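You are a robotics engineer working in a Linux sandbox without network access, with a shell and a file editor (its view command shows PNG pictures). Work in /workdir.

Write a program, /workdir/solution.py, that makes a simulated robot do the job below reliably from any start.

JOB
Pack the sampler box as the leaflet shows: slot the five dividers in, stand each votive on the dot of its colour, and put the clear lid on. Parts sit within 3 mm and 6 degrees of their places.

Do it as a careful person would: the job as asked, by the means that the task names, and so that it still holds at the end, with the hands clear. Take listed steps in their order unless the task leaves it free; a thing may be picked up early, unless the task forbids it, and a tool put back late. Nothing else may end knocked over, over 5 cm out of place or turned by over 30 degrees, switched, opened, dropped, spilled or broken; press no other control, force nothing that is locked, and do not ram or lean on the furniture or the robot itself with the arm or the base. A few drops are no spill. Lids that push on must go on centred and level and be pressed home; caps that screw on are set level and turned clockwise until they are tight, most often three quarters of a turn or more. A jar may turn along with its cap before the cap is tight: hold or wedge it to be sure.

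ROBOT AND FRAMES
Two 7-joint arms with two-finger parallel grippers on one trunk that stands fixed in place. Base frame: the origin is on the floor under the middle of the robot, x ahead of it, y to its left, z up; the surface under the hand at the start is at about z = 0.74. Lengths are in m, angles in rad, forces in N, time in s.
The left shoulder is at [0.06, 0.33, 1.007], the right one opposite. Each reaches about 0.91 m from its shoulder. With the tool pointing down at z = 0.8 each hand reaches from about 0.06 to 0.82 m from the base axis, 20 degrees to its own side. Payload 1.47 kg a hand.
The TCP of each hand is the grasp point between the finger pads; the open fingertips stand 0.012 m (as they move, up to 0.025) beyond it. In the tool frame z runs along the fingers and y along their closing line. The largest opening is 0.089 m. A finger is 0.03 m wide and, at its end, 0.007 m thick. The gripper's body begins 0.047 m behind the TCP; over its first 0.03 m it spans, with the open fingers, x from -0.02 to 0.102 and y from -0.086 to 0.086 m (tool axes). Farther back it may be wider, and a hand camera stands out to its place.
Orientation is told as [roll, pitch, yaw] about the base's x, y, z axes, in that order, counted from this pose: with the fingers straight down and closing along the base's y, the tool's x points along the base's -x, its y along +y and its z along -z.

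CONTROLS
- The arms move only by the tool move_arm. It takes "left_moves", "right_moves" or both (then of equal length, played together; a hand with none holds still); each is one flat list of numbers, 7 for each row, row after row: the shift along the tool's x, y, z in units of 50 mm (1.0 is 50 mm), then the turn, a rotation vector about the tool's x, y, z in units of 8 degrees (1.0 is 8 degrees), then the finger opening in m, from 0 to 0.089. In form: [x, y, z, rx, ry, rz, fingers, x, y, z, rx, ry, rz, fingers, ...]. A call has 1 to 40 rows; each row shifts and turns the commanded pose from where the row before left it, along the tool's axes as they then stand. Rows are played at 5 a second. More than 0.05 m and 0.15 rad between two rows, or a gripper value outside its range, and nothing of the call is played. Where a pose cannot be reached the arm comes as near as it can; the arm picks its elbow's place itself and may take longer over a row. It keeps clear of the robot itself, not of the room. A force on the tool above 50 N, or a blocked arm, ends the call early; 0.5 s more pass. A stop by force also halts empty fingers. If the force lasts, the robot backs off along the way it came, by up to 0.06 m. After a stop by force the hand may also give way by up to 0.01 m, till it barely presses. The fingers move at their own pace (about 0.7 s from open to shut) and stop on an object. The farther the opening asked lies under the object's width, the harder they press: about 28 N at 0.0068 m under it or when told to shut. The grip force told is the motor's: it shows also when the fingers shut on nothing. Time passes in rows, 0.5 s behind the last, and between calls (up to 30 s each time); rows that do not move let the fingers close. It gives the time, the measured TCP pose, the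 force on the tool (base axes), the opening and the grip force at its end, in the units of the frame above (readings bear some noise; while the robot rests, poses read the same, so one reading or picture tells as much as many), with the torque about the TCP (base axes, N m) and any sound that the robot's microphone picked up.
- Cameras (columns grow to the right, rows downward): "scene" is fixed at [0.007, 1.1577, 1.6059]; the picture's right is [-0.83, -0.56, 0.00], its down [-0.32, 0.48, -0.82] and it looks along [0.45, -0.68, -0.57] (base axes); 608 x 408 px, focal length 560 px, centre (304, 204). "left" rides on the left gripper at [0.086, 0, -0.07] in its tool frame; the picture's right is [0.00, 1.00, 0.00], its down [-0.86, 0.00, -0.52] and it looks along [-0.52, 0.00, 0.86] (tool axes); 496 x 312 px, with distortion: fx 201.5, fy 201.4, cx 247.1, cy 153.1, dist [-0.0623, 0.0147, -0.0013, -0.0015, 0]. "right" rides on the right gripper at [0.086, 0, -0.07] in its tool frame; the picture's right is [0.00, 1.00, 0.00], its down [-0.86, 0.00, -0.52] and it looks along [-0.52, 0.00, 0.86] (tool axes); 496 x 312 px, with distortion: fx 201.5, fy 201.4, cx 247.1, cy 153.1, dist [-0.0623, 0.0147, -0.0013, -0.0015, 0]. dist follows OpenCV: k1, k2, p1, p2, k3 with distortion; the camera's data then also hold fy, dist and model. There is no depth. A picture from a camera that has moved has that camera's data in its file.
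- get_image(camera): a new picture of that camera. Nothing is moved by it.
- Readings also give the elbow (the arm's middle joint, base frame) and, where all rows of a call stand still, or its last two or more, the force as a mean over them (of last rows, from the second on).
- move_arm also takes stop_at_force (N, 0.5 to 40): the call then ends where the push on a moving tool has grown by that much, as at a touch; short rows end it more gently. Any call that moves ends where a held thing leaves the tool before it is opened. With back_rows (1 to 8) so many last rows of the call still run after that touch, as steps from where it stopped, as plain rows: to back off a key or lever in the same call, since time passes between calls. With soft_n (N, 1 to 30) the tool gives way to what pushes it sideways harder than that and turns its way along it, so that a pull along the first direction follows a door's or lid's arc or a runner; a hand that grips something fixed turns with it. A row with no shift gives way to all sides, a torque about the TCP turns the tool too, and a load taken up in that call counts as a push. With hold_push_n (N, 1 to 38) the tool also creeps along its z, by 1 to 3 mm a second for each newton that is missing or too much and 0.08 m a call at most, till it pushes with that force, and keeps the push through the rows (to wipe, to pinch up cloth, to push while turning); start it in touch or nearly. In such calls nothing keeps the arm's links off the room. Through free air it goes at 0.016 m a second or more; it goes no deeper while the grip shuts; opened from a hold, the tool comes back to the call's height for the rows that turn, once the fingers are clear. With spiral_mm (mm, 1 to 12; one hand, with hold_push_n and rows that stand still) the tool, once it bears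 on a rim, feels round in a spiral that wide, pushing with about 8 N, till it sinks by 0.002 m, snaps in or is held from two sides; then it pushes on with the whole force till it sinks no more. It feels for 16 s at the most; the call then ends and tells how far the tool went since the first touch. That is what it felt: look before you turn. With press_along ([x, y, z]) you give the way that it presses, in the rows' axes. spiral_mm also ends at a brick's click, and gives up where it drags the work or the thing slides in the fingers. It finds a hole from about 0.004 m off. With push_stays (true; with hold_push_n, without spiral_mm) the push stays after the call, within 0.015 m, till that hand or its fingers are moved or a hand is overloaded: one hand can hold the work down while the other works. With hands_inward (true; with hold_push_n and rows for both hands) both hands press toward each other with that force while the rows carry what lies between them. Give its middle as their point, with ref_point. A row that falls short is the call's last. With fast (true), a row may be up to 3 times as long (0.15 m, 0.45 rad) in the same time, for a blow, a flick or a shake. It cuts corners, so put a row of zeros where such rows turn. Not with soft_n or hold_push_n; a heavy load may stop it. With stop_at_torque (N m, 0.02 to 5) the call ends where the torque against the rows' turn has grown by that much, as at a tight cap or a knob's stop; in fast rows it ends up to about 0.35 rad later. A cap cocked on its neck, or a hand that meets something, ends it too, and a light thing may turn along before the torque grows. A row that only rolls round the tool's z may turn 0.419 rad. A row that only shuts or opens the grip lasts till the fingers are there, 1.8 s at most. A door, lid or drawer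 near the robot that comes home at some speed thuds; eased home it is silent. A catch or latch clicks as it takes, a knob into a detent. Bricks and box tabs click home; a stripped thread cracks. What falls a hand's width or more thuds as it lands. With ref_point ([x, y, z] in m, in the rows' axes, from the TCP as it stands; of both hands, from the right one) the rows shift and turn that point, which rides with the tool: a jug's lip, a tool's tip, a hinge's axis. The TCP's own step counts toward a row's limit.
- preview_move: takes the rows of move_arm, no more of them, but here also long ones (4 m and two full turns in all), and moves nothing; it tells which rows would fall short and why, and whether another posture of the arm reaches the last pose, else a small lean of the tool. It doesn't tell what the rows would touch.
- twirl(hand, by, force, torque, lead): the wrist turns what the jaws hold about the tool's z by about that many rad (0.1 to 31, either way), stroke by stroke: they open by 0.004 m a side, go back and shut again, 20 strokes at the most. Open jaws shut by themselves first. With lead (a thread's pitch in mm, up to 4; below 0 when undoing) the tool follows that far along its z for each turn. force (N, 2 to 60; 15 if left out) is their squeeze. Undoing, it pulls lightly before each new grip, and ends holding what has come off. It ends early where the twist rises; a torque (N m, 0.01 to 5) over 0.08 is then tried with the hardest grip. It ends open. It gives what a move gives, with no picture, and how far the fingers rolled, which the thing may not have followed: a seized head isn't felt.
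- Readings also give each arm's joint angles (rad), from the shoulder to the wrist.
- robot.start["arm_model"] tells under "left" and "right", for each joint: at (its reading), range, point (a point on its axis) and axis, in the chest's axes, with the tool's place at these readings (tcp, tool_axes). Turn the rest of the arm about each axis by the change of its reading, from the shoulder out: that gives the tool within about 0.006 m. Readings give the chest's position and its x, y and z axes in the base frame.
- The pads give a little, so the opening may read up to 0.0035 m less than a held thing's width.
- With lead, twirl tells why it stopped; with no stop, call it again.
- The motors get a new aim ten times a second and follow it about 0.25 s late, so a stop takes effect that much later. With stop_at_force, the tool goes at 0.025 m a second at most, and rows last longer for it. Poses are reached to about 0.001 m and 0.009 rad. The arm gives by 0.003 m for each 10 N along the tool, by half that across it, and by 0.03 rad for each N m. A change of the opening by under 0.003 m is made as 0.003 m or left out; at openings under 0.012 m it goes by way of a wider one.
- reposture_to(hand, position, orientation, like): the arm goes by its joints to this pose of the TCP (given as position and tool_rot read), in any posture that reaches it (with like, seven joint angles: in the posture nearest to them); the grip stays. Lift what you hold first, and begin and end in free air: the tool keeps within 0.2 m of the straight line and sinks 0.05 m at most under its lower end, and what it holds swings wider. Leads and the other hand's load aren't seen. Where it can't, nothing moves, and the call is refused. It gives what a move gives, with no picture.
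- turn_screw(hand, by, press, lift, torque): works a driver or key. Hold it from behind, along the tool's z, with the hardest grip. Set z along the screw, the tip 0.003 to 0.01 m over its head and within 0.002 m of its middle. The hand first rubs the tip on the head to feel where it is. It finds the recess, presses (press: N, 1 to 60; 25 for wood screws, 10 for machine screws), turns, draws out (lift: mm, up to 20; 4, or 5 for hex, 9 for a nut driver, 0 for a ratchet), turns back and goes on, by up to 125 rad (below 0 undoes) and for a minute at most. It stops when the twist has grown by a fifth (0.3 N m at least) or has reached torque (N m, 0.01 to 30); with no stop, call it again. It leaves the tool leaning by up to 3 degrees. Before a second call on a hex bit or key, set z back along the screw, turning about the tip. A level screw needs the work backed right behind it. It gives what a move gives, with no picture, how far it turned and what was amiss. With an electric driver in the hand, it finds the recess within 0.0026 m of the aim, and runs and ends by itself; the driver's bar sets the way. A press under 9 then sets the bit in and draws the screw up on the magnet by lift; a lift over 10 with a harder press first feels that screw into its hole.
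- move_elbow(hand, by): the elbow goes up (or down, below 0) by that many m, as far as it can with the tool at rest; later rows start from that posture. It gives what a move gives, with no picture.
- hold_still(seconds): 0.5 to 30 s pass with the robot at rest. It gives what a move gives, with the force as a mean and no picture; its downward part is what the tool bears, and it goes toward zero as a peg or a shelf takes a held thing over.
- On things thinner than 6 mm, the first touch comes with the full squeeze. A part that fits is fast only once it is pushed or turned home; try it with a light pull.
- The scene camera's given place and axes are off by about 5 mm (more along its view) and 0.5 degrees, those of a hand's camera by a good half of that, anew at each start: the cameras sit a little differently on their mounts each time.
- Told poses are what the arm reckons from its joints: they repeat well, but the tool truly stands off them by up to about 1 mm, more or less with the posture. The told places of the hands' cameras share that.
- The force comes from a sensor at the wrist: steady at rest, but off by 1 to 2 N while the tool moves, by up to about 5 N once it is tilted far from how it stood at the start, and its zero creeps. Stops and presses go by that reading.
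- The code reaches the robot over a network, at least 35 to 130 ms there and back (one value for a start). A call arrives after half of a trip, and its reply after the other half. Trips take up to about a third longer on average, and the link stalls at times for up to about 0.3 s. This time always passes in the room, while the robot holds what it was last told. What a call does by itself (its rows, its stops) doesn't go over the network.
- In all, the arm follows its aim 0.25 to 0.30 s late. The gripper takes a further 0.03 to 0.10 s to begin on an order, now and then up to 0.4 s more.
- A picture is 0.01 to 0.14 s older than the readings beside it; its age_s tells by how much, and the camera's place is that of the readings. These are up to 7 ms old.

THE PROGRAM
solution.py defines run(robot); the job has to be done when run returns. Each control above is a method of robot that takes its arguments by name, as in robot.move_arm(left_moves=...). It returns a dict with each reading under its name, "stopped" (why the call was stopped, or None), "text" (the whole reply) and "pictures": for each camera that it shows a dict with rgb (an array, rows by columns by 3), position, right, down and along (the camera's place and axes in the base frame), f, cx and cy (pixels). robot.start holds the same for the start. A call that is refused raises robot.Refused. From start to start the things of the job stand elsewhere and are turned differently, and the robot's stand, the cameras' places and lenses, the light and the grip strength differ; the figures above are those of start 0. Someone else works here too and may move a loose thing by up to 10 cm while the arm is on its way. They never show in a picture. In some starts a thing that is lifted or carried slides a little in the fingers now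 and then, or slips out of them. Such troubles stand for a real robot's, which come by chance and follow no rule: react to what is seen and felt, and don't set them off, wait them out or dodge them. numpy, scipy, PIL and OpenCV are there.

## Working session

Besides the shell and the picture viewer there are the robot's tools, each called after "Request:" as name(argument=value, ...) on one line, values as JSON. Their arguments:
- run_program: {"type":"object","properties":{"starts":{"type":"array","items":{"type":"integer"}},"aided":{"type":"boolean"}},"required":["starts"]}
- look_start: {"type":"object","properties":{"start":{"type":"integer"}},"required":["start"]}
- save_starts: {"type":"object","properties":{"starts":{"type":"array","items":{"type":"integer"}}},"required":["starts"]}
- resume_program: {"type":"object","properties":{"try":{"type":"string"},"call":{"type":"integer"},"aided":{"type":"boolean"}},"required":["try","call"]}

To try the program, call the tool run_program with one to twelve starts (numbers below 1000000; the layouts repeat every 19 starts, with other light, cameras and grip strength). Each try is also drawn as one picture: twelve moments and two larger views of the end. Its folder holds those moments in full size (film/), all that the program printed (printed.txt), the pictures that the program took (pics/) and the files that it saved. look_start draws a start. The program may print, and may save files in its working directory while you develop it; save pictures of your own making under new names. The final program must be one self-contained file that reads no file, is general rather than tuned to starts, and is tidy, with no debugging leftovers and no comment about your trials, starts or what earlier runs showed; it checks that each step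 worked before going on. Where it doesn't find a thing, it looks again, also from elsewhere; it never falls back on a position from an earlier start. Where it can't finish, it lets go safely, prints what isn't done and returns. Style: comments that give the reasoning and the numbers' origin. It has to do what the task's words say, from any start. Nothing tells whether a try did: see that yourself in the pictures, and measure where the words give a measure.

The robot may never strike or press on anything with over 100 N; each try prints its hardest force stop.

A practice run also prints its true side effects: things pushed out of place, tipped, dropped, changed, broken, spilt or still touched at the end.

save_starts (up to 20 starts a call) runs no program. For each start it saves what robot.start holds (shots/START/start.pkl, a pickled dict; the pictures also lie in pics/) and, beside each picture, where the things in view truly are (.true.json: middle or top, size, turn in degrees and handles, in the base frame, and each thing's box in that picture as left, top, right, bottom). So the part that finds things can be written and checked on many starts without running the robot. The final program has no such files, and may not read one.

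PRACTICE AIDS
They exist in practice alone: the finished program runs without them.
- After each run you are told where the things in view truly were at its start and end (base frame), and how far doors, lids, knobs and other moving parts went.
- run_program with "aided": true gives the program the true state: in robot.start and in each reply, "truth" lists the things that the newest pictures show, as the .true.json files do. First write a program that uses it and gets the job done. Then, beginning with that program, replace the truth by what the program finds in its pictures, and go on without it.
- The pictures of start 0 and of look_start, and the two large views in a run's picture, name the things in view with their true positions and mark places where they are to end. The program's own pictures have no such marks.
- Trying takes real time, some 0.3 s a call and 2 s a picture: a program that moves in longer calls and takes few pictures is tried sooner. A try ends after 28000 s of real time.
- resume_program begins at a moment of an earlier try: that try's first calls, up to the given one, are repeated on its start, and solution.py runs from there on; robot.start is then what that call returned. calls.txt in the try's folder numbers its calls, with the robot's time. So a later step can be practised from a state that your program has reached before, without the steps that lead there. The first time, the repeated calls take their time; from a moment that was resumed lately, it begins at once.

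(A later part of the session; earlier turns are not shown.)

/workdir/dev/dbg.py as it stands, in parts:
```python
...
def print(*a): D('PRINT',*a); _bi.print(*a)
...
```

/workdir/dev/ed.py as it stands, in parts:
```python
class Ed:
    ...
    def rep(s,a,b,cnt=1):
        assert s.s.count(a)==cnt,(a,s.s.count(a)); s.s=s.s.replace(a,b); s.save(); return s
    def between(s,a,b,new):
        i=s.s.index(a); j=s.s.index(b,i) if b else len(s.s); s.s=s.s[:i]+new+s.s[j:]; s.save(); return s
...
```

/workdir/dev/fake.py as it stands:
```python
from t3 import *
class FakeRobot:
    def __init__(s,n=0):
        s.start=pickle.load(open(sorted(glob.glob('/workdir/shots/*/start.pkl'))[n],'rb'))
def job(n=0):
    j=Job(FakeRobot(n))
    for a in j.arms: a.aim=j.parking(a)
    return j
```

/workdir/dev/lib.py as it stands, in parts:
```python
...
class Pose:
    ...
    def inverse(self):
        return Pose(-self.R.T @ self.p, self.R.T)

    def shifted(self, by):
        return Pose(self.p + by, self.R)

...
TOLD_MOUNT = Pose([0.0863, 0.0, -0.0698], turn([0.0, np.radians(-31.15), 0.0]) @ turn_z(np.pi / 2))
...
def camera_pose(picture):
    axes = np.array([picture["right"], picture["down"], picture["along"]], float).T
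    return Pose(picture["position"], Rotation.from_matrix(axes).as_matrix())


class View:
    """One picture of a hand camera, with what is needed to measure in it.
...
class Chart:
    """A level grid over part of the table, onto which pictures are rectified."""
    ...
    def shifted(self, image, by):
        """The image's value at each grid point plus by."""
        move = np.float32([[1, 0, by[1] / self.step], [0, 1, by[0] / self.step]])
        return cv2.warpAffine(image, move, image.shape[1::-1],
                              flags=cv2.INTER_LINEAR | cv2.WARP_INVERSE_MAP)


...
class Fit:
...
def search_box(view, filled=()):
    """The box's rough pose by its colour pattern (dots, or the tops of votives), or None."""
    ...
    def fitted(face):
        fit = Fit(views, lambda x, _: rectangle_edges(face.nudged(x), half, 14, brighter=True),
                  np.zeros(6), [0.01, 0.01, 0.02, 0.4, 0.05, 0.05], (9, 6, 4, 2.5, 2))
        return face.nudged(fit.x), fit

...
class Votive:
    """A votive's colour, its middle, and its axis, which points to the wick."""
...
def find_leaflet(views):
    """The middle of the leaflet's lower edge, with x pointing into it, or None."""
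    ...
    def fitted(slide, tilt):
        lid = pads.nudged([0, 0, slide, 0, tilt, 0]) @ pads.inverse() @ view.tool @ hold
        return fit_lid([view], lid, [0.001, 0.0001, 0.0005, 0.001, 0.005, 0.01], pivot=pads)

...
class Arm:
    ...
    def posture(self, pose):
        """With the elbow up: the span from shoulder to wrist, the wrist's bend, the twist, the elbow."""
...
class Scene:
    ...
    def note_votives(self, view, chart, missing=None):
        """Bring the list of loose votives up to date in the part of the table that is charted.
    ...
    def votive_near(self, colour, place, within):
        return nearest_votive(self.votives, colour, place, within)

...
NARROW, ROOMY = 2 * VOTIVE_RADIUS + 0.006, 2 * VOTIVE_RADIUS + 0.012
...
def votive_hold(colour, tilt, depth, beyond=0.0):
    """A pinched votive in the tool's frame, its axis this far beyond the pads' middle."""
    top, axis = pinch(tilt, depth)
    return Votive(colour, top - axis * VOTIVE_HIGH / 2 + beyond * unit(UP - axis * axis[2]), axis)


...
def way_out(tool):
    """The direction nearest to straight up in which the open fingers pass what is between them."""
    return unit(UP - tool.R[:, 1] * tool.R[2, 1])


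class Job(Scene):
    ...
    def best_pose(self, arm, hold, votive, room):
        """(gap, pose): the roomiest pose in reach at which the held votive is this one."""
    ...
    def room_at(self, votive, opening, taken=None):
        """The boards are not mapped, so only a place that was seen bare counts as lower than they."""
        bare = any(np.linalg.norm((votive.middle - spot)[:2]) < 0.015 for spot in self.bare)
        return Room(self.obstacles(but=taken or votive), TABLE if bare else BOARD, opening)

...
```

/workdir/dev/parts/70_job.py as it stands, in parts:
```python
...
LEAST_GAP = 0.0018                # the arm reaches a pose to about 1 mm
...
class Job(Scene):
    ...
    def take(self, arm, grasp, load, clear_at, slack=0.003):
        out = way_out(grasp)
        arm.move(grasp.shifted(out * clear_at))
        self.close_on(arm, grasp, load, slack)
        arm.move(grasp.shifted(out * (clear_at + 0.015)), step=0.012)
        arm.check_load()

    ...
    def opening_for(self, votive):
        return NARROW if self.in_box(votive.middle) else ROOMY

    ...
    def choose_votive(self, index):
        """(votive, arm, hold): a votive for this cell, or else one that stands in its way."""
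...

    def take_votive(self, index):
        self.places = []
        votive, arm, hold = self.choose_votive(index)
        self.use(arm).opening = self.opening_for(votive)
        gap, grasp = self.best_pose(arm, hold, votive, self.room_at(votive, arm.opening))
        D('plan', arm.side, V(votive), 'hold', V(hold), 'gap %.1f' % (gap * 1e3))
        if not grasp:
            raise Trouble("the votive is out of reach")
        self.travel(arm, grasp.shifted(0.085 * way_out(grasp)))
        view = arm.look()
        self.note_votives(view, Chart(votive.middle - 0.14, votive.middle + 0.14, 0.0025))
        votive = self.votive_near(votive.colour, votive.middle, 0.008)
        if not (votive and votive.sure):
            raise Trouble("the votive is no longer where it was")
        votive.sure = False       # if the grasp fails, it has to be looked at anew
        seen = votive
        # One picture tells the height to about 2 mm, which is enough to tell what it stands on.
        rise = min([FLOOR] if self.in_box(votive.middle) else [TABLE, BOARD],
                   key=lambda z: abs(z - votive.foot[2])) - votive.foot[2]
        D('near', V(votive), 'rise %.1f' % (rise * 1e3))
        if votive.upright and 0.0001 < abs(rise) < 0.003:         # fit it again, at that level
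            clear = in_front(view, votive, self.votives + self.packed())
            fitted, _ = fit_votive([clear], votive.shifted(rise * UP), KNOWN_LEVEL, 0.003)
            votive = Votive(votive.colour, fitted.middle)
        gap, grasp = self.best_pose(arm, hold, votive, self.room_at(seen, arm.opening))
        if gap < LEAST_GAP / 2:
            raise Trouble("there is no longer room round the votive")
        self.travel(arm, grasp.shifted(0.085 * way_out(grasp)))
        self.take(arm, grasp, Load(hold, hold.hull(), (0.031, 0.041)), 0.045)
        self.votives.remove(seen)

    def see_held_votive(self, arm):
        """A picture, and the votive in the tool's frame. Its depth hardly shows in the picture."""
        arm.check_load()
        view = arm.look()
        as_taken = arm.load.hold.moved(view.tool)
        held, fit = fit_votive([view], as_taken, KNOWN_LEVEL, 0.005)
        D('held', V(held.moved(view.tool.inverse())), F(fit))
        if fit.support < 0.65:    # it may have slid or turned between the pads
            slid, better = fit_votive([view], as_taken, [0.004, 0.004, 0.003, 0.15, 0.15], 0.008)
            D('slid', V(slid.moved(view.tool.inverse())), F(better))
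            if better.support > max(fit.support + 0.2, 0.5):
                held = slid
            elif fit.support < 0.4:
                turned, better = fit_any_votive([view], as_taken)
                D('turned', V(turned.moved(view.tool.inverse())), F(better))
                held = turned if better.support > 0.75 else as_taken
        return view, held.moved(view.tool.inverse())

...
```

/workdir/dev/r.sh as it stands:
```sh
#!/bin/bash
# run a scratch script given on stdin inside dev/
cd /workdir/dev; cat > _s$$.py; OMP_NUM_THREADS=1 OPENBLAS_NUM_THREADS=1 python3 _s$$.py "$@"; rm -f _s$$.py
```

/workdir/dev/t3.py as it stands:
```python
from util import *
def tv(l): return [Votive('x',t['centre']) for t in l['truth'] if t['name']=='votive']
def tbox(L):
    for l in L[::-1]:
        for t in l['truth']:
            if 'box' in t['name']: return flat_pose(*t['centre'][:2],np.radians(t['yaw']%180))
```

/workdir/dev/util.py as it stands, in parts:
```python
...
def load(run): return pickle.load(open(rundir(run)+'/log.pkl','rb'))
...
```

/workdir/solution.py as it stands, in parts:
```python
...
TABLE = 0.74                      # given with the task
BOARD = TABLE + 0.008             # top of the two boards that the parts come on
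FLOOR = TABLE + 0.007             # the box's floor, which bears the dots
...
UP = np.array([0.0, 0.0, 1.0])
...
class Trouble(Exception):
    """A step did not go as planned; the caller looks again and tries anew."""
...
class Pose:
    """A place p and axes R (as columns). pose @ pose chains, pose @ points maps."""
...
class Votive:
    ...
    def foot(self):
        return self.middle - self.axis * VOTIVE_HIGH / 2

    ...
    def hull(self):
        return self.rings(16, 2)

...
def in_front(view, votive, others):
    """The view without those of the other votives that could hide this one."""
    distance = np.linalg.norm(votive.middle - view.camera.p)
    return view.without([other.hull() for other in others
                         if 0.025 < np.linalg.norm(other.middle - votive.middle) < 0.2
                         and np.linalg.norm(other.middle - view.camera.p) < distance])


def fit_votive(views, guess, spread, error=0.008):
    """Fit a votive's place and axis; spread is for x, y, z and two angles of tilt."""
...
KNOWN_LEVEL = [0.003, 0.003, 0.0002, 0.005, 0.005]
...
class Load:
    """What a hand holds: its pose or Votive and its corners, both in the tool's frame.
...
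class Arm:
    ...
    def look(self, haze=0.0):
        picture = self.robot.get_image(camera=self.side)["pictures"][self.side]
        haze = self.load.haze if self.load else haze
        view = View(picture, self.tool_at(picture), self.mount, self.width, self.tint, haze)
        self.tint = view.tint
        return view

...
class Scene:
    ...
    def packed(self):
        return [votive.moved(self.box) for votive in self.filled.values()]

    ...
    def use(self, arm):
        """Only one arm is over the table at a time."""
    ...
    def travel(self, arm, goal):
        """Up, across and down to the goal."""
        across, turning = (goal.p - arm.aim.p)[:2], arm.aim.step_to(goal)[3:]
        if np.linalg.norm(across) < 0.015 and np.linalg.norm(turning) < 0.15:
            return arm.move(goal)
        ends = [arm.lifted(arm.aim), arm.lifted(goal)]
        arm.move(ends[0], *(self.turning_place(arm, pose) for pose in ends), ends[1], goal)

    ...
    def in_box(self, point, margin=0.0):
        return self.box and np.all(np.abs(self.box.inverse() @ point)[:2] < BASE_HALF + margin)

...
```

```bash
cd /workdir/dev; grep -n "plan \|near \|aside" /workdir/runs/050_start508/dbg.txt | cut -c1-200 | head -60; cat build.sh final.sh; cat /workdir/runs/052_start546/pics/467_left.json; ls /workdir/runs/052_start546/pics | head -20
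```

```text
4:  elbow left [0.21 0.34 1.26] [-0.2  0.4  0.4  1.5 -0.1  1.3  1.6] aside 0.03 15.9 (-0.3 -0.4 -0.1 | 0.00 -0.08 0.17)
11:  elbow left [0.29 0.2  1.14] [ 0.4  0.9  0.5  1.  -0.4  1.3 -0.6] aside 0.04 29.8 (-0.6 0.2 0.3 | 0.16 -0.08 0.08)
15:  elbow left [0.29 0.21 1.15] [ 0.4  0.9  0.5  1.  -0.4  1.3 -1.7] aside 0.05 37.0 (-0.8 0.3 0.2 | -0.06 0.16 -0.15)
244:  elbow right [ 0.26 -0.29  1.23] [ 0.1  0.6  0.5  1.5 -0.3  1.1 -1.1] aside 0.05 311.5 (0.2 -0.1 -0.0 | -0.05 -0.16 0.06)
258:plan left blue(742.5 152.2 771.2 | 0.00 0.00 1.00)! hold blue(2.6 0.0 30.4 | -0.17 0.00 -0.98) gap 7.2
267:near blue(742.5 152.2 771.2 | 0.00 0.00 1.00) rise 1.8
274:aside blue(400.0 150.0 765.0 | 0.00 0.00 1.00)
276:  [pic 52 left see_held_votive/set_votive_aside/stand_votive t=352 cpu=28]
287:plan left blue(743.2 220.3 771.0 | 0.00 0.00 1.00)! hold blue(0.0 0.0 30.6 | 0.00 0.00 -1.00) gap 12.0
288:  elbow left [0.04 0.3  1.3 ] [-0.2 -0.2  0.6  2.2  0.1  1.1 -0.1] aside 0.04 377.8 (0.2 0.1 0.3 | 0.04 0.12 0.09)
294:near blue(742.4 219.1 772.0 | 0.00 0.00 1.00) rise 1.0
301:aside blue(400.0 30.0 765.0 | 0.00 0.00 1.00)
303:  [pic 55 left see_held_votive/set_votive_aside/stand_votive t=395 cpu=35]
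315:plan right blue(400.3 28.1 763.3 | 0.00 0.00 1.00)! hold blue(0.0 0.0 32.6 | 0.00 0.00 -1.00) gap 12.0
322:near blue(401.1 28.7 764.2 | 0.00 0.00 1.00) rise 0.8
357:  elbow left [0.22 0.32 1.26] [-0.1  0.4  0.4  1.8 -0.2  1.   0.2] aside 0.04 456.1 (0.5 -0.8 0.9 | 0.28 0.11 -0.20)
366:  elbow left [0.23 0.32 1.25] [-0.   0.4  0.4  1.8 -0.2  1.  -1.1] aside 0.04 461.2 (-1.3 -0.6 0.8 | 0.08 -0.08 -0.25)
374:plan left green(608.8 151.8 771.0 | -0.00 0.00 1.00)! hold green(-7.4 0.0 35.9 | 0.34 0.00 -0.94) gap 8.5
383:near green(608.7 152.2 772.7 | -0.00 0.00 1.00) rise 0.3
414:plan left green(606.2 154.6 772.2 | -0.00 0.00 1.00)! hold green(-7.4 0.0 35.9 | 0.34 0.00 -0.94) gap 7.9
422:near green(606.0 154.5 772.7 | -0.00 0.00 1.00) rise 0.3
449:plan right green(667.7 -118.8 772.0 | 0.00 0.00 1.00)! hold green(0.0 0.0 32.6 | 0.00 0.00 -1.00) gap 5.9
453:near green(667.7 -118.8 772.0 | 0.00 0.00 1.00) rise 0.0
480:plan right green(609.4 219.3 773.1 | 0.00 0.00 1.00)! hold green(-7.4 0.0 35.9 | 0.34 0.00 -0.94) gap 12.0
486:near green(609.4 219.8 771.6 | 0.00 0.00 1.00) rise 1.4
498:  elbow right [ 0.25 -0.31  1.23] [ 0.   0.5  0.3  1.7  0.2  0.7 -1. ] aside 0.03 581.6 (0.4 0.0 -1.3 | -0.26 -0.08 0.06)
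517:aside green(400.0 270.0 765.0 | 0.00 0.00 1.00)
519:  [pic 80 right see_held_votive/set_votive_aside/stand_votive t=600 cpu=55]
534:plan right green(668.5 -115.4 772.7 | -0.00 -0.00 1.00)! hold green(0.0 0.0 32.6 | 0.00 0.00 -1.00) gap 6.6
539:near green(668.5 -115.4 772.7 | -0.00 -0.00 1.00) rise -0.7
572:plan left yellow(676.1 85.0 772.7 | 0.00 0.00 1.00)! hold yellow(-3.4 0.0 34.8 | 0.17 0.00 -0.98) gap 7.5
579:near yellow(676.5 84.7 773.9 | 0.00 0.00 1.00) rise -0.9
605:plan left yellow(659.7 -67.6 772.0 | 0.00 0.00 1.00)! hold yellow(-3.4 0.0 34.8 | 0.17 0.00 -0.98) gap 6.0
610:near yellow(659.2 -67.4 772.0 | 0.00 0.00 1.00) rise 0.0
636:plan left red(801.6 157.5 772.4 | 0.00 0.00 1.00)! hold red(-7.4 0.0 35.9 | 0.34 0.00 -0.94) gap 12.0
637:  elbow left [0.28 0.2  1.16] [ 0.5  0.8  0.1  1.1 -0.1  1.1 -0.2] aside 0.01 715.3 (0.3 -0.8 -0.3 | 0.01 -0.11 -0.03)
643:near red(801.8 158.3 772.7 | 0.00 0.00 1.00) rise 0.3
695:plan left white(653.7 339.1 764.1 | 0.00 -0.00 1.00)! hold white(-3.4 0.0 34.8 | 0.17 0.00 -0.98) gap 12.0
699:near white(653.4 339.4 764.7 | 0.00 0.00 1.00) rise 0.3
710:aside white(400.0 30.0 765.0 | 0.00 0.00 1.00)
712:  [pic 110 left see_held_votive/set_votive_aside/stand_votive t=798 cpu=78]
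728:plan right purple(608.5 84.7 771.7 | 0.00 0.00 1.00)! hold purple(0.0 0.0 32.6 | 0.00 0.00 -1.00) gap 12.0
733:near purple(609.1 85.6 772.3 | -0.00 0.00 1.00) rise 0.7
763:plan right white(401.9 30.5 767.7 | -0.00 0.00 1.00)! hold white(3.4 0.0 34.8 | -0.17 0.00 -0.98) gap 12.0
770:near white(401.4 30.0 766.3 | -0.00 0.00 1.00) rise -1.3
808:plan left white(676.4 153.0 775.9 | 0.00 -0.00 1.00)! hold white(0.0 0.0 32.6 | 0.00 0.00 -1.00) gap 7.1
814:near white(675.8 152.2 773.0 | 0.00 -0.00 1.00) rise 0.0
821:  elbow left [0.29 0.32 1.19] [-0.   0.7  0.5  1.4 -0.3  1.1  0.2] aside 0.05 925.2 (-0.5 -0.6 0.4 | 0.17 0.17 0.14)
842:plan left purple(759.3 57.9 774.0 | 0.00 -0.00 1.00)! hold purple(-7.4 0.0 35.9 | 0.34 0.00 -0.94) gap 12.0
846:near purple(759.7 57.9 773.4 | 0.00 -0.00 1.00) rise -0.4
865:  elbow left [0.23 0.28 1.24] [ 0.1  0.5  0.5  1.8 -0.3  0.6 -0. ] aside 0.05 959.4 (-0.4 0.0 0.3 | -0.07 -0.01 0.13)
867:  elbow left [0.24 0.28 1.24] [ 0.2  0.5  0.4  1.7 -0.1  0.7 -0.5] aside 0.05 962.4 (0.3 0.0 -0.1 | 0.01 0.07 -0.23)
877:plan left purple(599.8 -24.3 772.0 | 0.00 0.00 1.00)! hold purple(0.0 0.0 32.6 | 0.00 0.00 -1.00) gap 2.6
881:near purple(599.0 -24.8 772.0 | 0.00 0.00 1.00) rise 0.0
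882:  elbow left [0.27 0.24 1.2 ] [ 0.3  0.7  0.4  1.3 -0.3  1.2 -1.4] aside 0.04 980.9 (0.1 -0.2 -0.1 | 0.08 -0.12 0.23)
908:plan left red(675.1 220.3 770.8 | 0.00 0.00 1.00)! hold red(-3.4 0.0 34.8 | 0.17 0.00 -0.98) gap 12.0
912:near red(675.2 219.3 771.2 | 0.00 0.00 1.00) rise 1.8
931:plan left red(671.1 211.9 770.2 | 0.00 0.00 1.00)! hold red(-3.4 0.0 34.8 | 0.17 0.00 -0.98) gap 12.0
935:near red(670.9 212.2 771.0 | 0.00 0.00 1.00) rise 2.0
968:plan left yellow(903.7 274.6 767.2 | -0.00 0.00 1.00)! hold yellow(9.6 0.0 27.1 | -0.64 0.00 -0.77) gap 12.0
#!/bin/bash
# usage: build.sh [extra files...]  (parts + extras -> solution.py)
cd /workdir; cat dev/parts/*.py "$@" > solution.py; cat dev/parts/*.py > dev/lib.py; python3 -m py_compile solution.py
#!/bin/bash
# the parts without their debug lines -> solution.py
cd /workdir; cat dev/parts/*.py | grep -v '^ *D(' > solution.py; python3 -m py_compile solution.py; python3 dev/unused.py solution.py
{"position": [0.7883, 0.2447, 0.8786], "right": [-0.2799, 0.9601, -0.0011], "down": [0.3082, 0.0908, 0.947], "along": [0.9092, 0.2647, -0.3214], "f": 201.5, "cx": 247.1, "cy": 153.1, "fy": 201.4, "dist": [-0.0623, 0.0147, -0.0013, -0.0015, 0], "model": "radial", "age_s": 0.041}000_left.json
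000_left.png
000_right.json
000_right.png
000_scene.json
000_scene.png
005_left.json
005_left.png
012_left.json
012_left.png
014_left.json
014_left.png
017_left.json
017_left.png
021_left.json
021_left.png
024_left.json
024_left.png
026_left.json
026_left.png
```

```bash
cd /workdir/dev; cat parts/*.py > lib.py; ./r.sh <<'E'
from fake import *
import lib
def view(n,w=0.089,tint=None,d='/workdir/runs/052_start546'):
    f=glob.glob(f'{d}/pics/{n:03d}_[lr]*.json')[0]
    p=json.load(open(f)); p['rgb']=cv2.imread(f[:-5]+'.png')[...,::-1].copy()
    return View(p,camera_pose(p)@TOLD_MOUNT.inverse(),TOLD_MOUNT,w,tint)
ns=[int(f.split('/')[-1][:3]) for f in sorted(glob.glob('/workdir/runs/052_start546/pics/*_left.json'))][1:6]
vs=[view(n) for n in ns]
j=job(); j.leaflet=find_leaflet(vs); print('leaflet',P(j.leaflet))
j.box=search_box(vs[0]); print('box',P(j.box))
lib.D=lambda *a:print('   ',*a)
j.votives=[]
tint=vs[0].tint
for n,w in ((454,.089),(458,.05),(461,.089),(467,.05)):
    v=view(n,w,tint); c=np.array([0.904,0.276,0.765]); print(n,P(v.tool))
    j.note_votives(v,Chart(c-0.14,c+0.14,0.0025))
    vo=j.votive_near('yellow',c,0.03); print(V(vo))
    for tilt in (-40,-30,-20,-10,0,10,20,30,40,50,55):
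        h=votive_hold('yellow',np.radians(tilt),0.010)
        g,t=j.best_pose(j.left,h,vo,j.room_at(vo,ROOMY))
        print('     tilt',tilt,'gap %.1f'%(g*1e3), t and P(t), t and np.round(j.left.posture(t)[:3],3), t and np.round(j.left.posture(t.shifted(0.085*way_out(t)))[:3],3))
    vo.sure=False
E
```

```text
leaflet (892.0 -5.0 740.0 | 0.00 0.00 0.00)
box (618.0 -94.0 0.0 | 0.00 0.00 99.00)
454 (841.8 280.1 875.0 | -179.83 -22.91 -3.69)
    votive yellow(902.0 274.1 763.6 | 0.00 -0.00 1.00)! sup 1.00 n 28 hinted 
yellow(902.0 274.1 763.6 | 0.00 -0.00 1.00)!
     tilt -40 gap 11.7 (892.8 278.0 790.6 | 180.00 40.00 157.15) [0.632 0.436 2.325] [0.627 0.53  2.429]
     tilt -30 gap -inf None None None
     tilt -20 gap -inf None None None
     tilt -10 gap -inf None None None
     tilt 0 gap -inf None None None
     tilt 10 gap -inf None None None
     tilt 20 gap -inf None None None
     tilt 30 gap -inf None None None
     tilt 40 gap 12.0 (892.2 272.3 790.6 | -180.00 -40.00 10.15) [0.628 0.364 0.661] [0.623 0.464 0.56 ]
     tilt 50 gap 12.0 (890.8 269.9 788.7 | -180.00 -50.00 20.55) [0.631 0.396 1.519] [0.619 0.434 1.295]
     tilt 55 gap 12.0 (890.7 268.2 787.6 | -180.00 -55.00 27.60) [0.632 0.522 1.73 ] [0.623 0.549 1.566]
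458 (894.8 274.6 880.7 | -179.92 39.78 -163.83)
    votive yellow(911.3 281.2 763.2 | -0.00 0.00 1.00)! sup 0.93 n 41  old
yellow(911.3 281.2 763.2 | -0.00 0.00 1.00)!
     tilt -40 gap -inf None None None
     tilt -30 gap -inf None None None
     tilt -20 gap -inf None None None
     tilt -10 gap -inf None None None
     tilt 0 gap -inf None None None
     tilt 10 gap -inf None None None
     tilt 20 gap -inf None None None
     tilt 30 gap -inf None None None
     tilt 40 gap 12.0 (901.4 280.0 790.1 | 180.00 -40.00 7.15) [0.634 0.368 0.48 ] [0.629 0.469 0.411]
     tilt 50 gap -inf None None None
     tilt 55 gap -inf None None None
461 (841.8 280.2 874.7 | 179.90 -23.02 -3.44)
    votive yellow(915.6 285.3 762.8 | -0.00 0.00 1.00) sup 0.18 n 5 hinted old
yellow(911.3 281.2 763.2 | -0.00 0.00 1.00)
     tilt -40 gap -inf None None None
     tilt -30 gap -inf None None None
     tilt -20 gap -inf None None None
     tilt -10 gap -inf None None None
     tilt 0 gap -inf None None None
     tilt 10 gap -inf None None None
     tilt 20 gap -inf None None None
     tilt 30 gap -inf None None None
     tilt 40 gap 12.0 (901.4 280.0 790.1 | 180.00 -40.00 7.15) [0.634 0.368 0.48 ] [0.629 0.469 0.411]
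     tilt 50 gap -inf None None None
     tilt 55 gap -inf None None None
467 (894.8 275.8 880.8 | -179.92 40.11 -163.70)
    votive yellow(911.1 281.1 763.4 | -0.00 0.00 1.00)! sup 0.93 n 41  old
yellow(911.1 281.1 763.4 | -0.00 0.00 1.00)!
     tilt -40 gap -inf None None None
     tilt -30 gap -inf None None None
     tilt -20 gap -inf None None None
     tilt -10 gap -inf None None None
     tilt 0 gap -inf None None None
     tilt 10 gap -inf None None None
     tilt 20 gap -inf None None None
     tilt 30 gap -inf None None None
     tilt 40 gap 12.0 (901.1 279.9 790.3 | 180.00 -40.00 7.15) [0.634 0.367 0.482] [0.629 0.468 0.412]
     tilt 50 gap -inf None None None
     tilt 55 gap -inf None None None
```

```bash
cd /workdir/dev; grep -n "class Votive" -A50 parts/40_votive.py | head -70; cat ed.py
```

```text
2:class Votive:
3-    """A votive's colour, its middle, and its axis, which points to the wick."""
4-
5-    def __init__(self, colour, middle, axis=UP):
6-        self.colour, self.middle, self.axis = colour, np.array(middle, float), np.array(axis, float)
7-        self.sure = False         # whether a close look has shown it so
8-
9-    def moved(self, pose):
10-        return Votive(self.colour, pose @ self.middle, pose.R @ self.axis)
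11-
12-    def shifted(self, by):
13-        return self.moved(Pose(by))
14-
15-    @property
16-    def frame(self):
17-        return Pose(self.middle, axes_along(self.axis))
18-
19-    @property
20-    def top(self):
21-        return self.middle + self.axis * VOTIVE_HIGH / 2
22-
23-    @property
24-    def foot(self):
25-        return self.middle - self.axis * VOTIVE_HIGH / 2
26-
27-    @property
28-    def upright(self):
29-        return self.axis[2] > np.cos(0.2)
30-
31-    def rings(self, count, levels):
32-        """Points round its side, on rings from the foot to the top."""
33-        circle = ring(count) @ self.frame.R.T
34-        return line_between(self.foot + FOOT_RADIUS * circle, self.top + VOTIVE_RADIUS * circle,
35-                            np.linspace(0, 1, levels)[:, None, None]).reshape(-1, 3)
36-
37-    def hull(self):
38-        return self.rings(16, 2)
39-
40-    def cloud(self):
41-        return np.r_[self.rings(40, 6), [self.top + WICK * self.axis]]
42-
43-    def edges(self, view):
44-        return cone_edges(view, self.foot, self.top, FOOT_RADIUS, VOTIVE_RADIUS, self.colour)
45-
46-    def top_edges(self, count, inside=None):
47-        """The rim of its top when it stands, halfway round the bevel."""
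48-        circle = ring(count)
49-        return Edges(self.top - BEVEL / 2 * UP + (VOTIVE_RADIUS - 0.7 * BEVEL) * circle,
50-                     np.cross(UP, circle), circle, inside)
51-
52-
class Ed:
    def __init__(s,p): s.p='/workdir/dev/parts/'+p if '/' not in p else p; s.s=open(s.p).read()
    def rep(s,a,b,cnt=1):
        assert s.s.count(a)==cnt,(a,s.s.count(a)); s.s=s.s.replace(a,b); s.save(); return s
    def between(s,a,b,new):
        i=s.s.index(a); j=s.s.index(b,i) if b else len(s.s); s.s=s.s[:i]+new+s.s[j:]; s.save(); return s
    def save(s): open(s.p,'w').write(s.s)
```

```bash
cd /workdir/dev; cp -r parts parts_v2; python3 - <<'E'
from ed import Ed
e=Ed('70_job.py')
e.between("    def take_votive(self, index):","    def see_held_votive",'''    def take_votive(self, index):
        self.places = []
        planned, arm, hold = self.choose_votive(index)
        self.use(arm).opening = self.opening_for(planned)
        gap, grasp = self.best_pose(arm, hold, planned, self.room_at(planned, arm.opening))
        D('plan', arm.side, V(planned), 'hold', V(hold), 'gap %.1f' % (gap * 1e3))
        if not grasp:
            raise Trouble("the votive is out of reach")
        self.travel(arm, grasp.shifted(0.085 * way_out(grasp)))
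        view = arm.look()
        self.note_votives(view, Chart(planned.middle - 0.14, planned.middle + 0.14, 0.0025))
        votive = self.votive_near(planned.colour, planned.middle, 0.008)
        if not (votive and votive.sure):
            raise Trouble("the votive is no longer where it was")
        grasp = Pose(grasp.p - planned.middle, grasp.R)           # counted from the votive's middle
        # One picture tells the height to about 2 mm, which is enough to tell what it stands on.
        rise = min([FLOOR] if self.in_box(votive.middle) else [TABLE, BOARD],
                   key=lambda z: abs(z - votive.foot[2])) - votive.foot[2]
        D('near', V(votive), 'rise %.1f' % (rise * 1e3))
        if votive.upright and 0.0001 < abs(rise) < 0.003:         # fit it again, at that level
            clear = in_front(view, votive, self.votives + self.packed())
            votive.middle = fit_votive([clear], votive.shifted(rise * UP), KNOWN_LEVEL, 0.003)[0].middle
        room = self.room_at(votive, arm.opening)
        # A grasp that these few mm bring past the limits of reach still lies within their margin.
        grasp = self.best_pose(arm, hold, votive, room)[1] or grasp.shifted(votive.middle)
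        if room.gap(grasp) < LEAST_GAP / 2:       # the next plan is made from this look
            raise Trouble("there is no longer room round the votive")
        votive.sure = False       # if the grasp fails, it has to be looked at anew
        self.travel(arm, grasp.shifted(0.085 * way_out(grasp)))
        self.take(arm, grasp, Load(hold, hold.hull(), (0.031, 0.041)), 0.045)
        self.votives.remove(votive)

''')
e.rep("        grasp = Pose(grasp.p - planned.middle, grasp.R)           # counted from the votive's middle\n",
      "        from_middle = grasp.shifted(-planned.middle)\n")
e.rep("or grasp.shifted(votive.middle)\n","or from_middle.shifted(votive.middle)\n")
E
./final.sh; cd ..; diff dev/final_v2.py solution.py; grep -n "def shifted" -A4 solution.py | head -8; grep -n "def in_front" -A12 solution.py;  grep -n "def fit_votive" -A22 solution.py; awk 'length>110' solution.py | wc -l
```

```text
unused local take_votive gap
2029,2031c2029,2031
<         votive, arm, hold = self.choose_votive(index)
<         self.use(arm).opening = self.opening_for(votive)
<         gap, grasp = self.best_pose(arm, hold, votive, self.room_at(votive, arm.opening))
---
>         planned, arm, hold = self.choose_votive(index)
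>         self.use(arm).opening = self.opening_for(planned)
>         gap, grasp = self.best_pose(arm, hold, planned, self.room_at(planned, arm.opening))
2036,2037c2036,2037
<         self.note_votives(view, Chart(votive.middle - 0.14, votive.middle + 0.14, 0.0025))
<         votive = self.votive_near(votive.colour, votive.middle, 0.008)
---
>         self.note_votives(view, Chart(planned.middle - 0.14, planned.middle + 0.14, 0.0025))
>         votive = self.votive_near(planned.colour, planned.middle, 0.008)
2040,2041c2040
<         votive.sure = False       # if the grasp fails, it has to be looked at anew
<         seen = votive
---
>         from_middle = grasp.shifted(-planned.middle)
2047,2050c2046,2050
<             fitted, _ = fit_votive([clear], votive.shifted(rise * UP), KNOWN_LEVEL, 0.003)
<             votive = Votive(votive.colour, fitted.middle)
<         gap, grasp = self.best_pose(arm, hold, votive, self.room_at(seen, arm.opening))
<         if gap < LEAST_GAP / 2:
---
>             votive.middle = fit_votive([clear], votive.shifted(rise * UP), KNOWN_LEVEL, 0.003)[0].middle
>         room = self.room_at(votive, arm.opening)
>         # A grasp that these few mm bring past the limits of reach still lies within their margin.
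>         grasp = self.best_pose(arm, hold, votive, room)[1] or from_middle.shifted(votive.middle)
>         if room.gap(grasp) < LEAST_GAP / 2:       # the next plan is made from this look
2051a2052
>         votive.sure = False       # if the grasp fails, it has to be looked at anew
2054c2055
<         self.votives.remove(seen)
---
>         self.votives.remove(votive)
112:    def shifted(self, by):
113-        return Pose(self.p + by, self.R)
114-
115-    def at_height(self, z):
116-        return Pose([self.p[0], self.p[1], z], self.R)
--
346:    def shifted(self, image, by):
347-        """The image's value at each grid point plus by."""
778:def in_front(view, votive, others):
779-    """The view without those of the other votives that could hide this one."""
780-    distance = np.linalg.norm(votive.middle - view.camera.p)
781-    return view.without([other.hull() for other in others
782-                         if 0.025 < np.linalg.norm(other.middle - votive.middle) < 0.2
783-                         and np.linalg.norm(other.middle - view.camera.p) < distance])
784-
785-
786-def fit_votive(views, guess, spread, error=0.008):
787-    """Fit a votive's place and axis; spread is for x, y, z and two angles of tilt."""
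788-    axes = axes_along(guess.axis)
789-
790-    def votive(x):
786:def fit_votive(views, guess, spread, error=0.008):
787-    """Fit a votive's place and axis; spread is for x, y, z and two angles of tilt."""
788-    axes = axes_along(guess.axis)
789-
790-    def votive(x):
791-        return Votive(guess.colour, guess.middle + x[:3], unit(axes @ [x[3], x[4], 1.0]))
792-
793-    nearest = min(np.linalg.norm(view.camera.p - guess.middle) for view in views)
794-    reach = max(error * views[0].focal[0] / nearest, 2.0)
795-    fit = Fit(views, lambda x, view: votive(x).edges(view), np.zeros(5), spread,
796-              [*np.geomspace(reach, 2.0, 4)])
797-    return votive(fit.x), fit
798-
799-
800-def fit_top(views, guess):
801-    """Fit the rim of a standing votive's top, which is all that shows of it in the box."""
802-    fit = Fit(views, lambda x, _: [guess.shifted(np.r_[x, 0.0]).top_edges(40)],
803-              np.zeros(2), [0.004, 0.004], (5, 3, 2, 2))
804-    return guess.shifted(np.r_[fit.x, 0.0]), fit
805-
806-
807-STANDING = [0.01, 0.01, 0.004, 1e-6, 1e-6]
808-TOPPLED = [0.01, 0.01, 0.008, 0.5, 0.5]
0
```

```bash
cd /workdir/dev; python3 - <<'E'
from ed import Ed
e=Ed('70_job.py')
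e.rep("""        gap, grasp = self.best_pose(arm, hold, planned, self.room_at(planned, arm.opening))
        D('plan', arm.side, V(planned), 'hold', V(hold), 'gap %.1f' % (gap * 1e3))
""","""        _, grasp = self.best_pose(arm, hold, planned, self.room_at(planned, arm.opening))
        D('plan', arm.side, V(planned), 'hold', V(hold), 'gap %.1f' % (_ * 1e3))
""")
e.rep("""            votive.middle = fit_votive([clear], votive.shifted(rise * UP), KNOWN_LEVEL, 0.003)[0].middle
""","""            fitted, _ = fit_votive([clear], votive.shifted(rise * UP), KNOWN_LEVEL, 0.003)
            votive.middle, votive.axis = fitted.middle, UP
""")
E
./final.sh; cat parts/*.py > lib.py
./r.sh <<'E'
from fake import *
import lib
d='/workdir/runs/052_start546'
def view(n,w=0.089,tint=None):
    f=glob.glob(f'{d}/pics/{n:03d}_[lr]*.json')[0]
    p=json.load(open(f)); p['rgb']=cv2.imread(f[:-5]+'.png')[...,::-1].copy()
    return View(p,camera_pose(p)@TOLD_MOUNT.inverse(),TOLD_MOUNT,w,tint)
ns=[int(f.split('/')[-1][:3]) for f in sorted(glob.glob(d+'/pics/*_left.json'))][1:6]
vs=[view(n) for n in ns]
j=job(); j.leaflet=find_leaflet(vs); j.box=search_box(vs[0])
lib.D=lambda *a:print('   ',*a)
v=Votive('yellow',[0.9055,0.2765,0.765]); v.sure=True; j.votives=[v]
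hold=votive_hold('yellow',np.radians(-40),0.010)
j.choose_votive=lambda i:(v,j.left,hold)
j.use=lambda a:a
j.travel=lambda a,g:print('travel',P(g),np.round(a.posture(g)[:3],3))
j.take=lambda a,g,l,c:print('take',P(g),np.round(a.posture(g)[:3],3))
j.left.look=lambda:view(467,.05,vs[0].tint)
for x in (0.9035,0.9045,0.905):
    v=Votive('yellow',[x,0.2775,0.765]); v.sure=True; j.votives=[v]
    try: j.take_votive(9); print('left',[V(o) for o in j.votives])
    except Trouble as t: print('trouble',t,[V(o) for o in j.votives])
E
cd /workdir; for s in 051_start511 051_start513 051_start515 051_start527 052_start528 052_start520 052_start521; do echo $s; cat runs/$s/printed.txt; done
```

```text
    plan left yellow(903.5 277.5 765.0 | 0.00 0.00 1.00)! hold yellow(9.6 0.0 27.1 | -0.64 0.00 -0.77) gap 12.0
travel (894.3 281.4 876.9 | 180.00 40.00 157.15) [0.629 0.541 2.43 ]
    votive yellow(911.0 281.1 763.4 | -0.00 0.00 1.00)! sup 0.93 n 41  old
trouble the votive is no longer where it was ['yellow(911.0 281.1 763.4 | -0.00 0.00 1.00)!']
    plan left yellow(904.5 277.5 765.0 | 0.00 0.00 1.00)! hold yellow(9.6 0.0 27.1 | -0.64 0.00 -0.77) gap 12.0
travel (895.3 281.4 876.9 | 180.00 40.00 157.15) [0.63  0.546 2.434]
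    votive yellow(911.0 281.1 763.4 | -0.00 0.00 1.00)! sup 0.93 n 41  old
    near yellow(911.0 281.1 763.4 | -0.00 0.00 1.00)! rise 1.6
travel (900.5 284.6 876.7 | 180.00 40.00 157.15) [0.635 0.576 2.449]
take (900.5 284.6 791.7 | 180.00 40.00 157.15) [0.639 0.483 2.363]
left []
    plan left yellow(905.0 277.5 765.0 | 0.00 0.00 1.00)! hold yellow(9.6 0.0 27.1 | -0.64 0.00 -0.77) gap -inf
trouble the votive is out of reach ['yellow(905.0 277.5 765.0 | 0.00 0.00 1.00)!']
051_start511
stand votive 3 (yellow) on its dot: the left arm: stopped in row 5 (left hand): the held thing left the tool; the commanded pose is now the measured one
stand votive 9 (red) on its dot: the fingers did not find the part
The box is packed and closed.
051_start513
stand votive 1 (blue) on its dot: the fingers did not find the part
stand votive 5 (purple) on its dot: the votive is no longer where it was
The box is packed and closed.
051_start515
stand votive 1 (blue) on its dot: the fingers did not find the part
The box is packed and closed.
051_start527
stand votive 9 (red) on its dot: the fingers did not find the part
The box is packed and closed.
052_start528
stand votive 1 (blue) on its dot: the fingers did not find the part
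stand votive 3 (yellow) on its dot: there is no longer room round the votive
The box is packed and closed.
052_start520
stand votive 8 (purple) on its dot: the fingers met something on the way down
stand votive 8 (purple) on its dot: the left arm: stopped in row 8 (left hand): the held thing left the tool; the commanded pose is now the measured one
The box is packed and closed.
052_start521
slot in divider 5: the right arm: stopped in row 7 (right hand): the held thing left the tool; the commanded pose is now the measured one
slot in divider 5: the right arm: stopped in row 7 (right hand): the held thing left the tool; the commanded pose is now the measured one
The box is packed and closed.
```

```bash
cd /workdir; cp solution.py dev/final_v3.py; md5sum solution.py; grep -c "D(" solution.py; sed -n '/def take_votive/,/def see_held/p' solution.py
```

```text
e637aab2e79143fe47bca8495cc42410  solution.py
1
    def take_votive(self, index):
        self.places = []
        planned, arm, hold = self.choose_votive(index)
        self.use(arm).opening = self.opening_for(planned)
        _, grasp = self.best_pose(arm, hold, planned, self.room_at(planned, arm.opening))
        if not grasp:
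            raise Trouble("the votive is out of reach")
        self.travel(arm, grasp.shifted(0.085 * way_out(grasp)))
        view = arm.look()
        self.note_votives(view, Chart(planned.middle - 0.14, planned.middle + 0.14, 0.0025))
        votive = self.votive_near(planned.colour, planned.middle, 0.008)
        if not (votive and votive.sure):
            raise Trouble("the votive is no longer where it was")
        from_middle = grasp.shifted(-planned.middle)
        # One picture tells the height to about 2 mm, which is enough to tell what it stands on.
        rise = min([FLOOR] if self.in_box(votive.middle) else [TABLE, BOARD],
                   key=lambda z: abs(z - votive.foot[2])) - votive.foot[2]
        if votive.upright and 0.0001 < abs(rise) < 0.003:         # fit it again, at that level
            clear = in_front(view, votive, self.votives + self.packed())
            fitted, _ = fit_votive([clear], votive.shifted(rise * UP), KNOWN_LEVEL, 0.003)
            votive.middle, votive.axis = fitted.middle, UP
        room = self.room_at(votive, arm.opening)
        # A grasp that these few mm bring past the limits of reach still lies within their margin.
        grasp = self.best_pose(arm, hold, votive, room)[1] or from_middle.shifted(votive.middle)
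        if room.gap(grasp) < LEAST_GAP / 2:       # the next plan is made from this look
            raise Trouble("there is no longer room round the votive")
        votive.sure = False       # if the grasp fails, it has to be looked at anew
        self.travel(arm, grasp.shifted(0.085 * way_out(grasp)))
        self.take(arm, grasp, Load(hold, hold.hull(), (0.031, 0.041)), 0.045)
        self.votives.remove(votive)

    def see_held_votive(self, arm):
```

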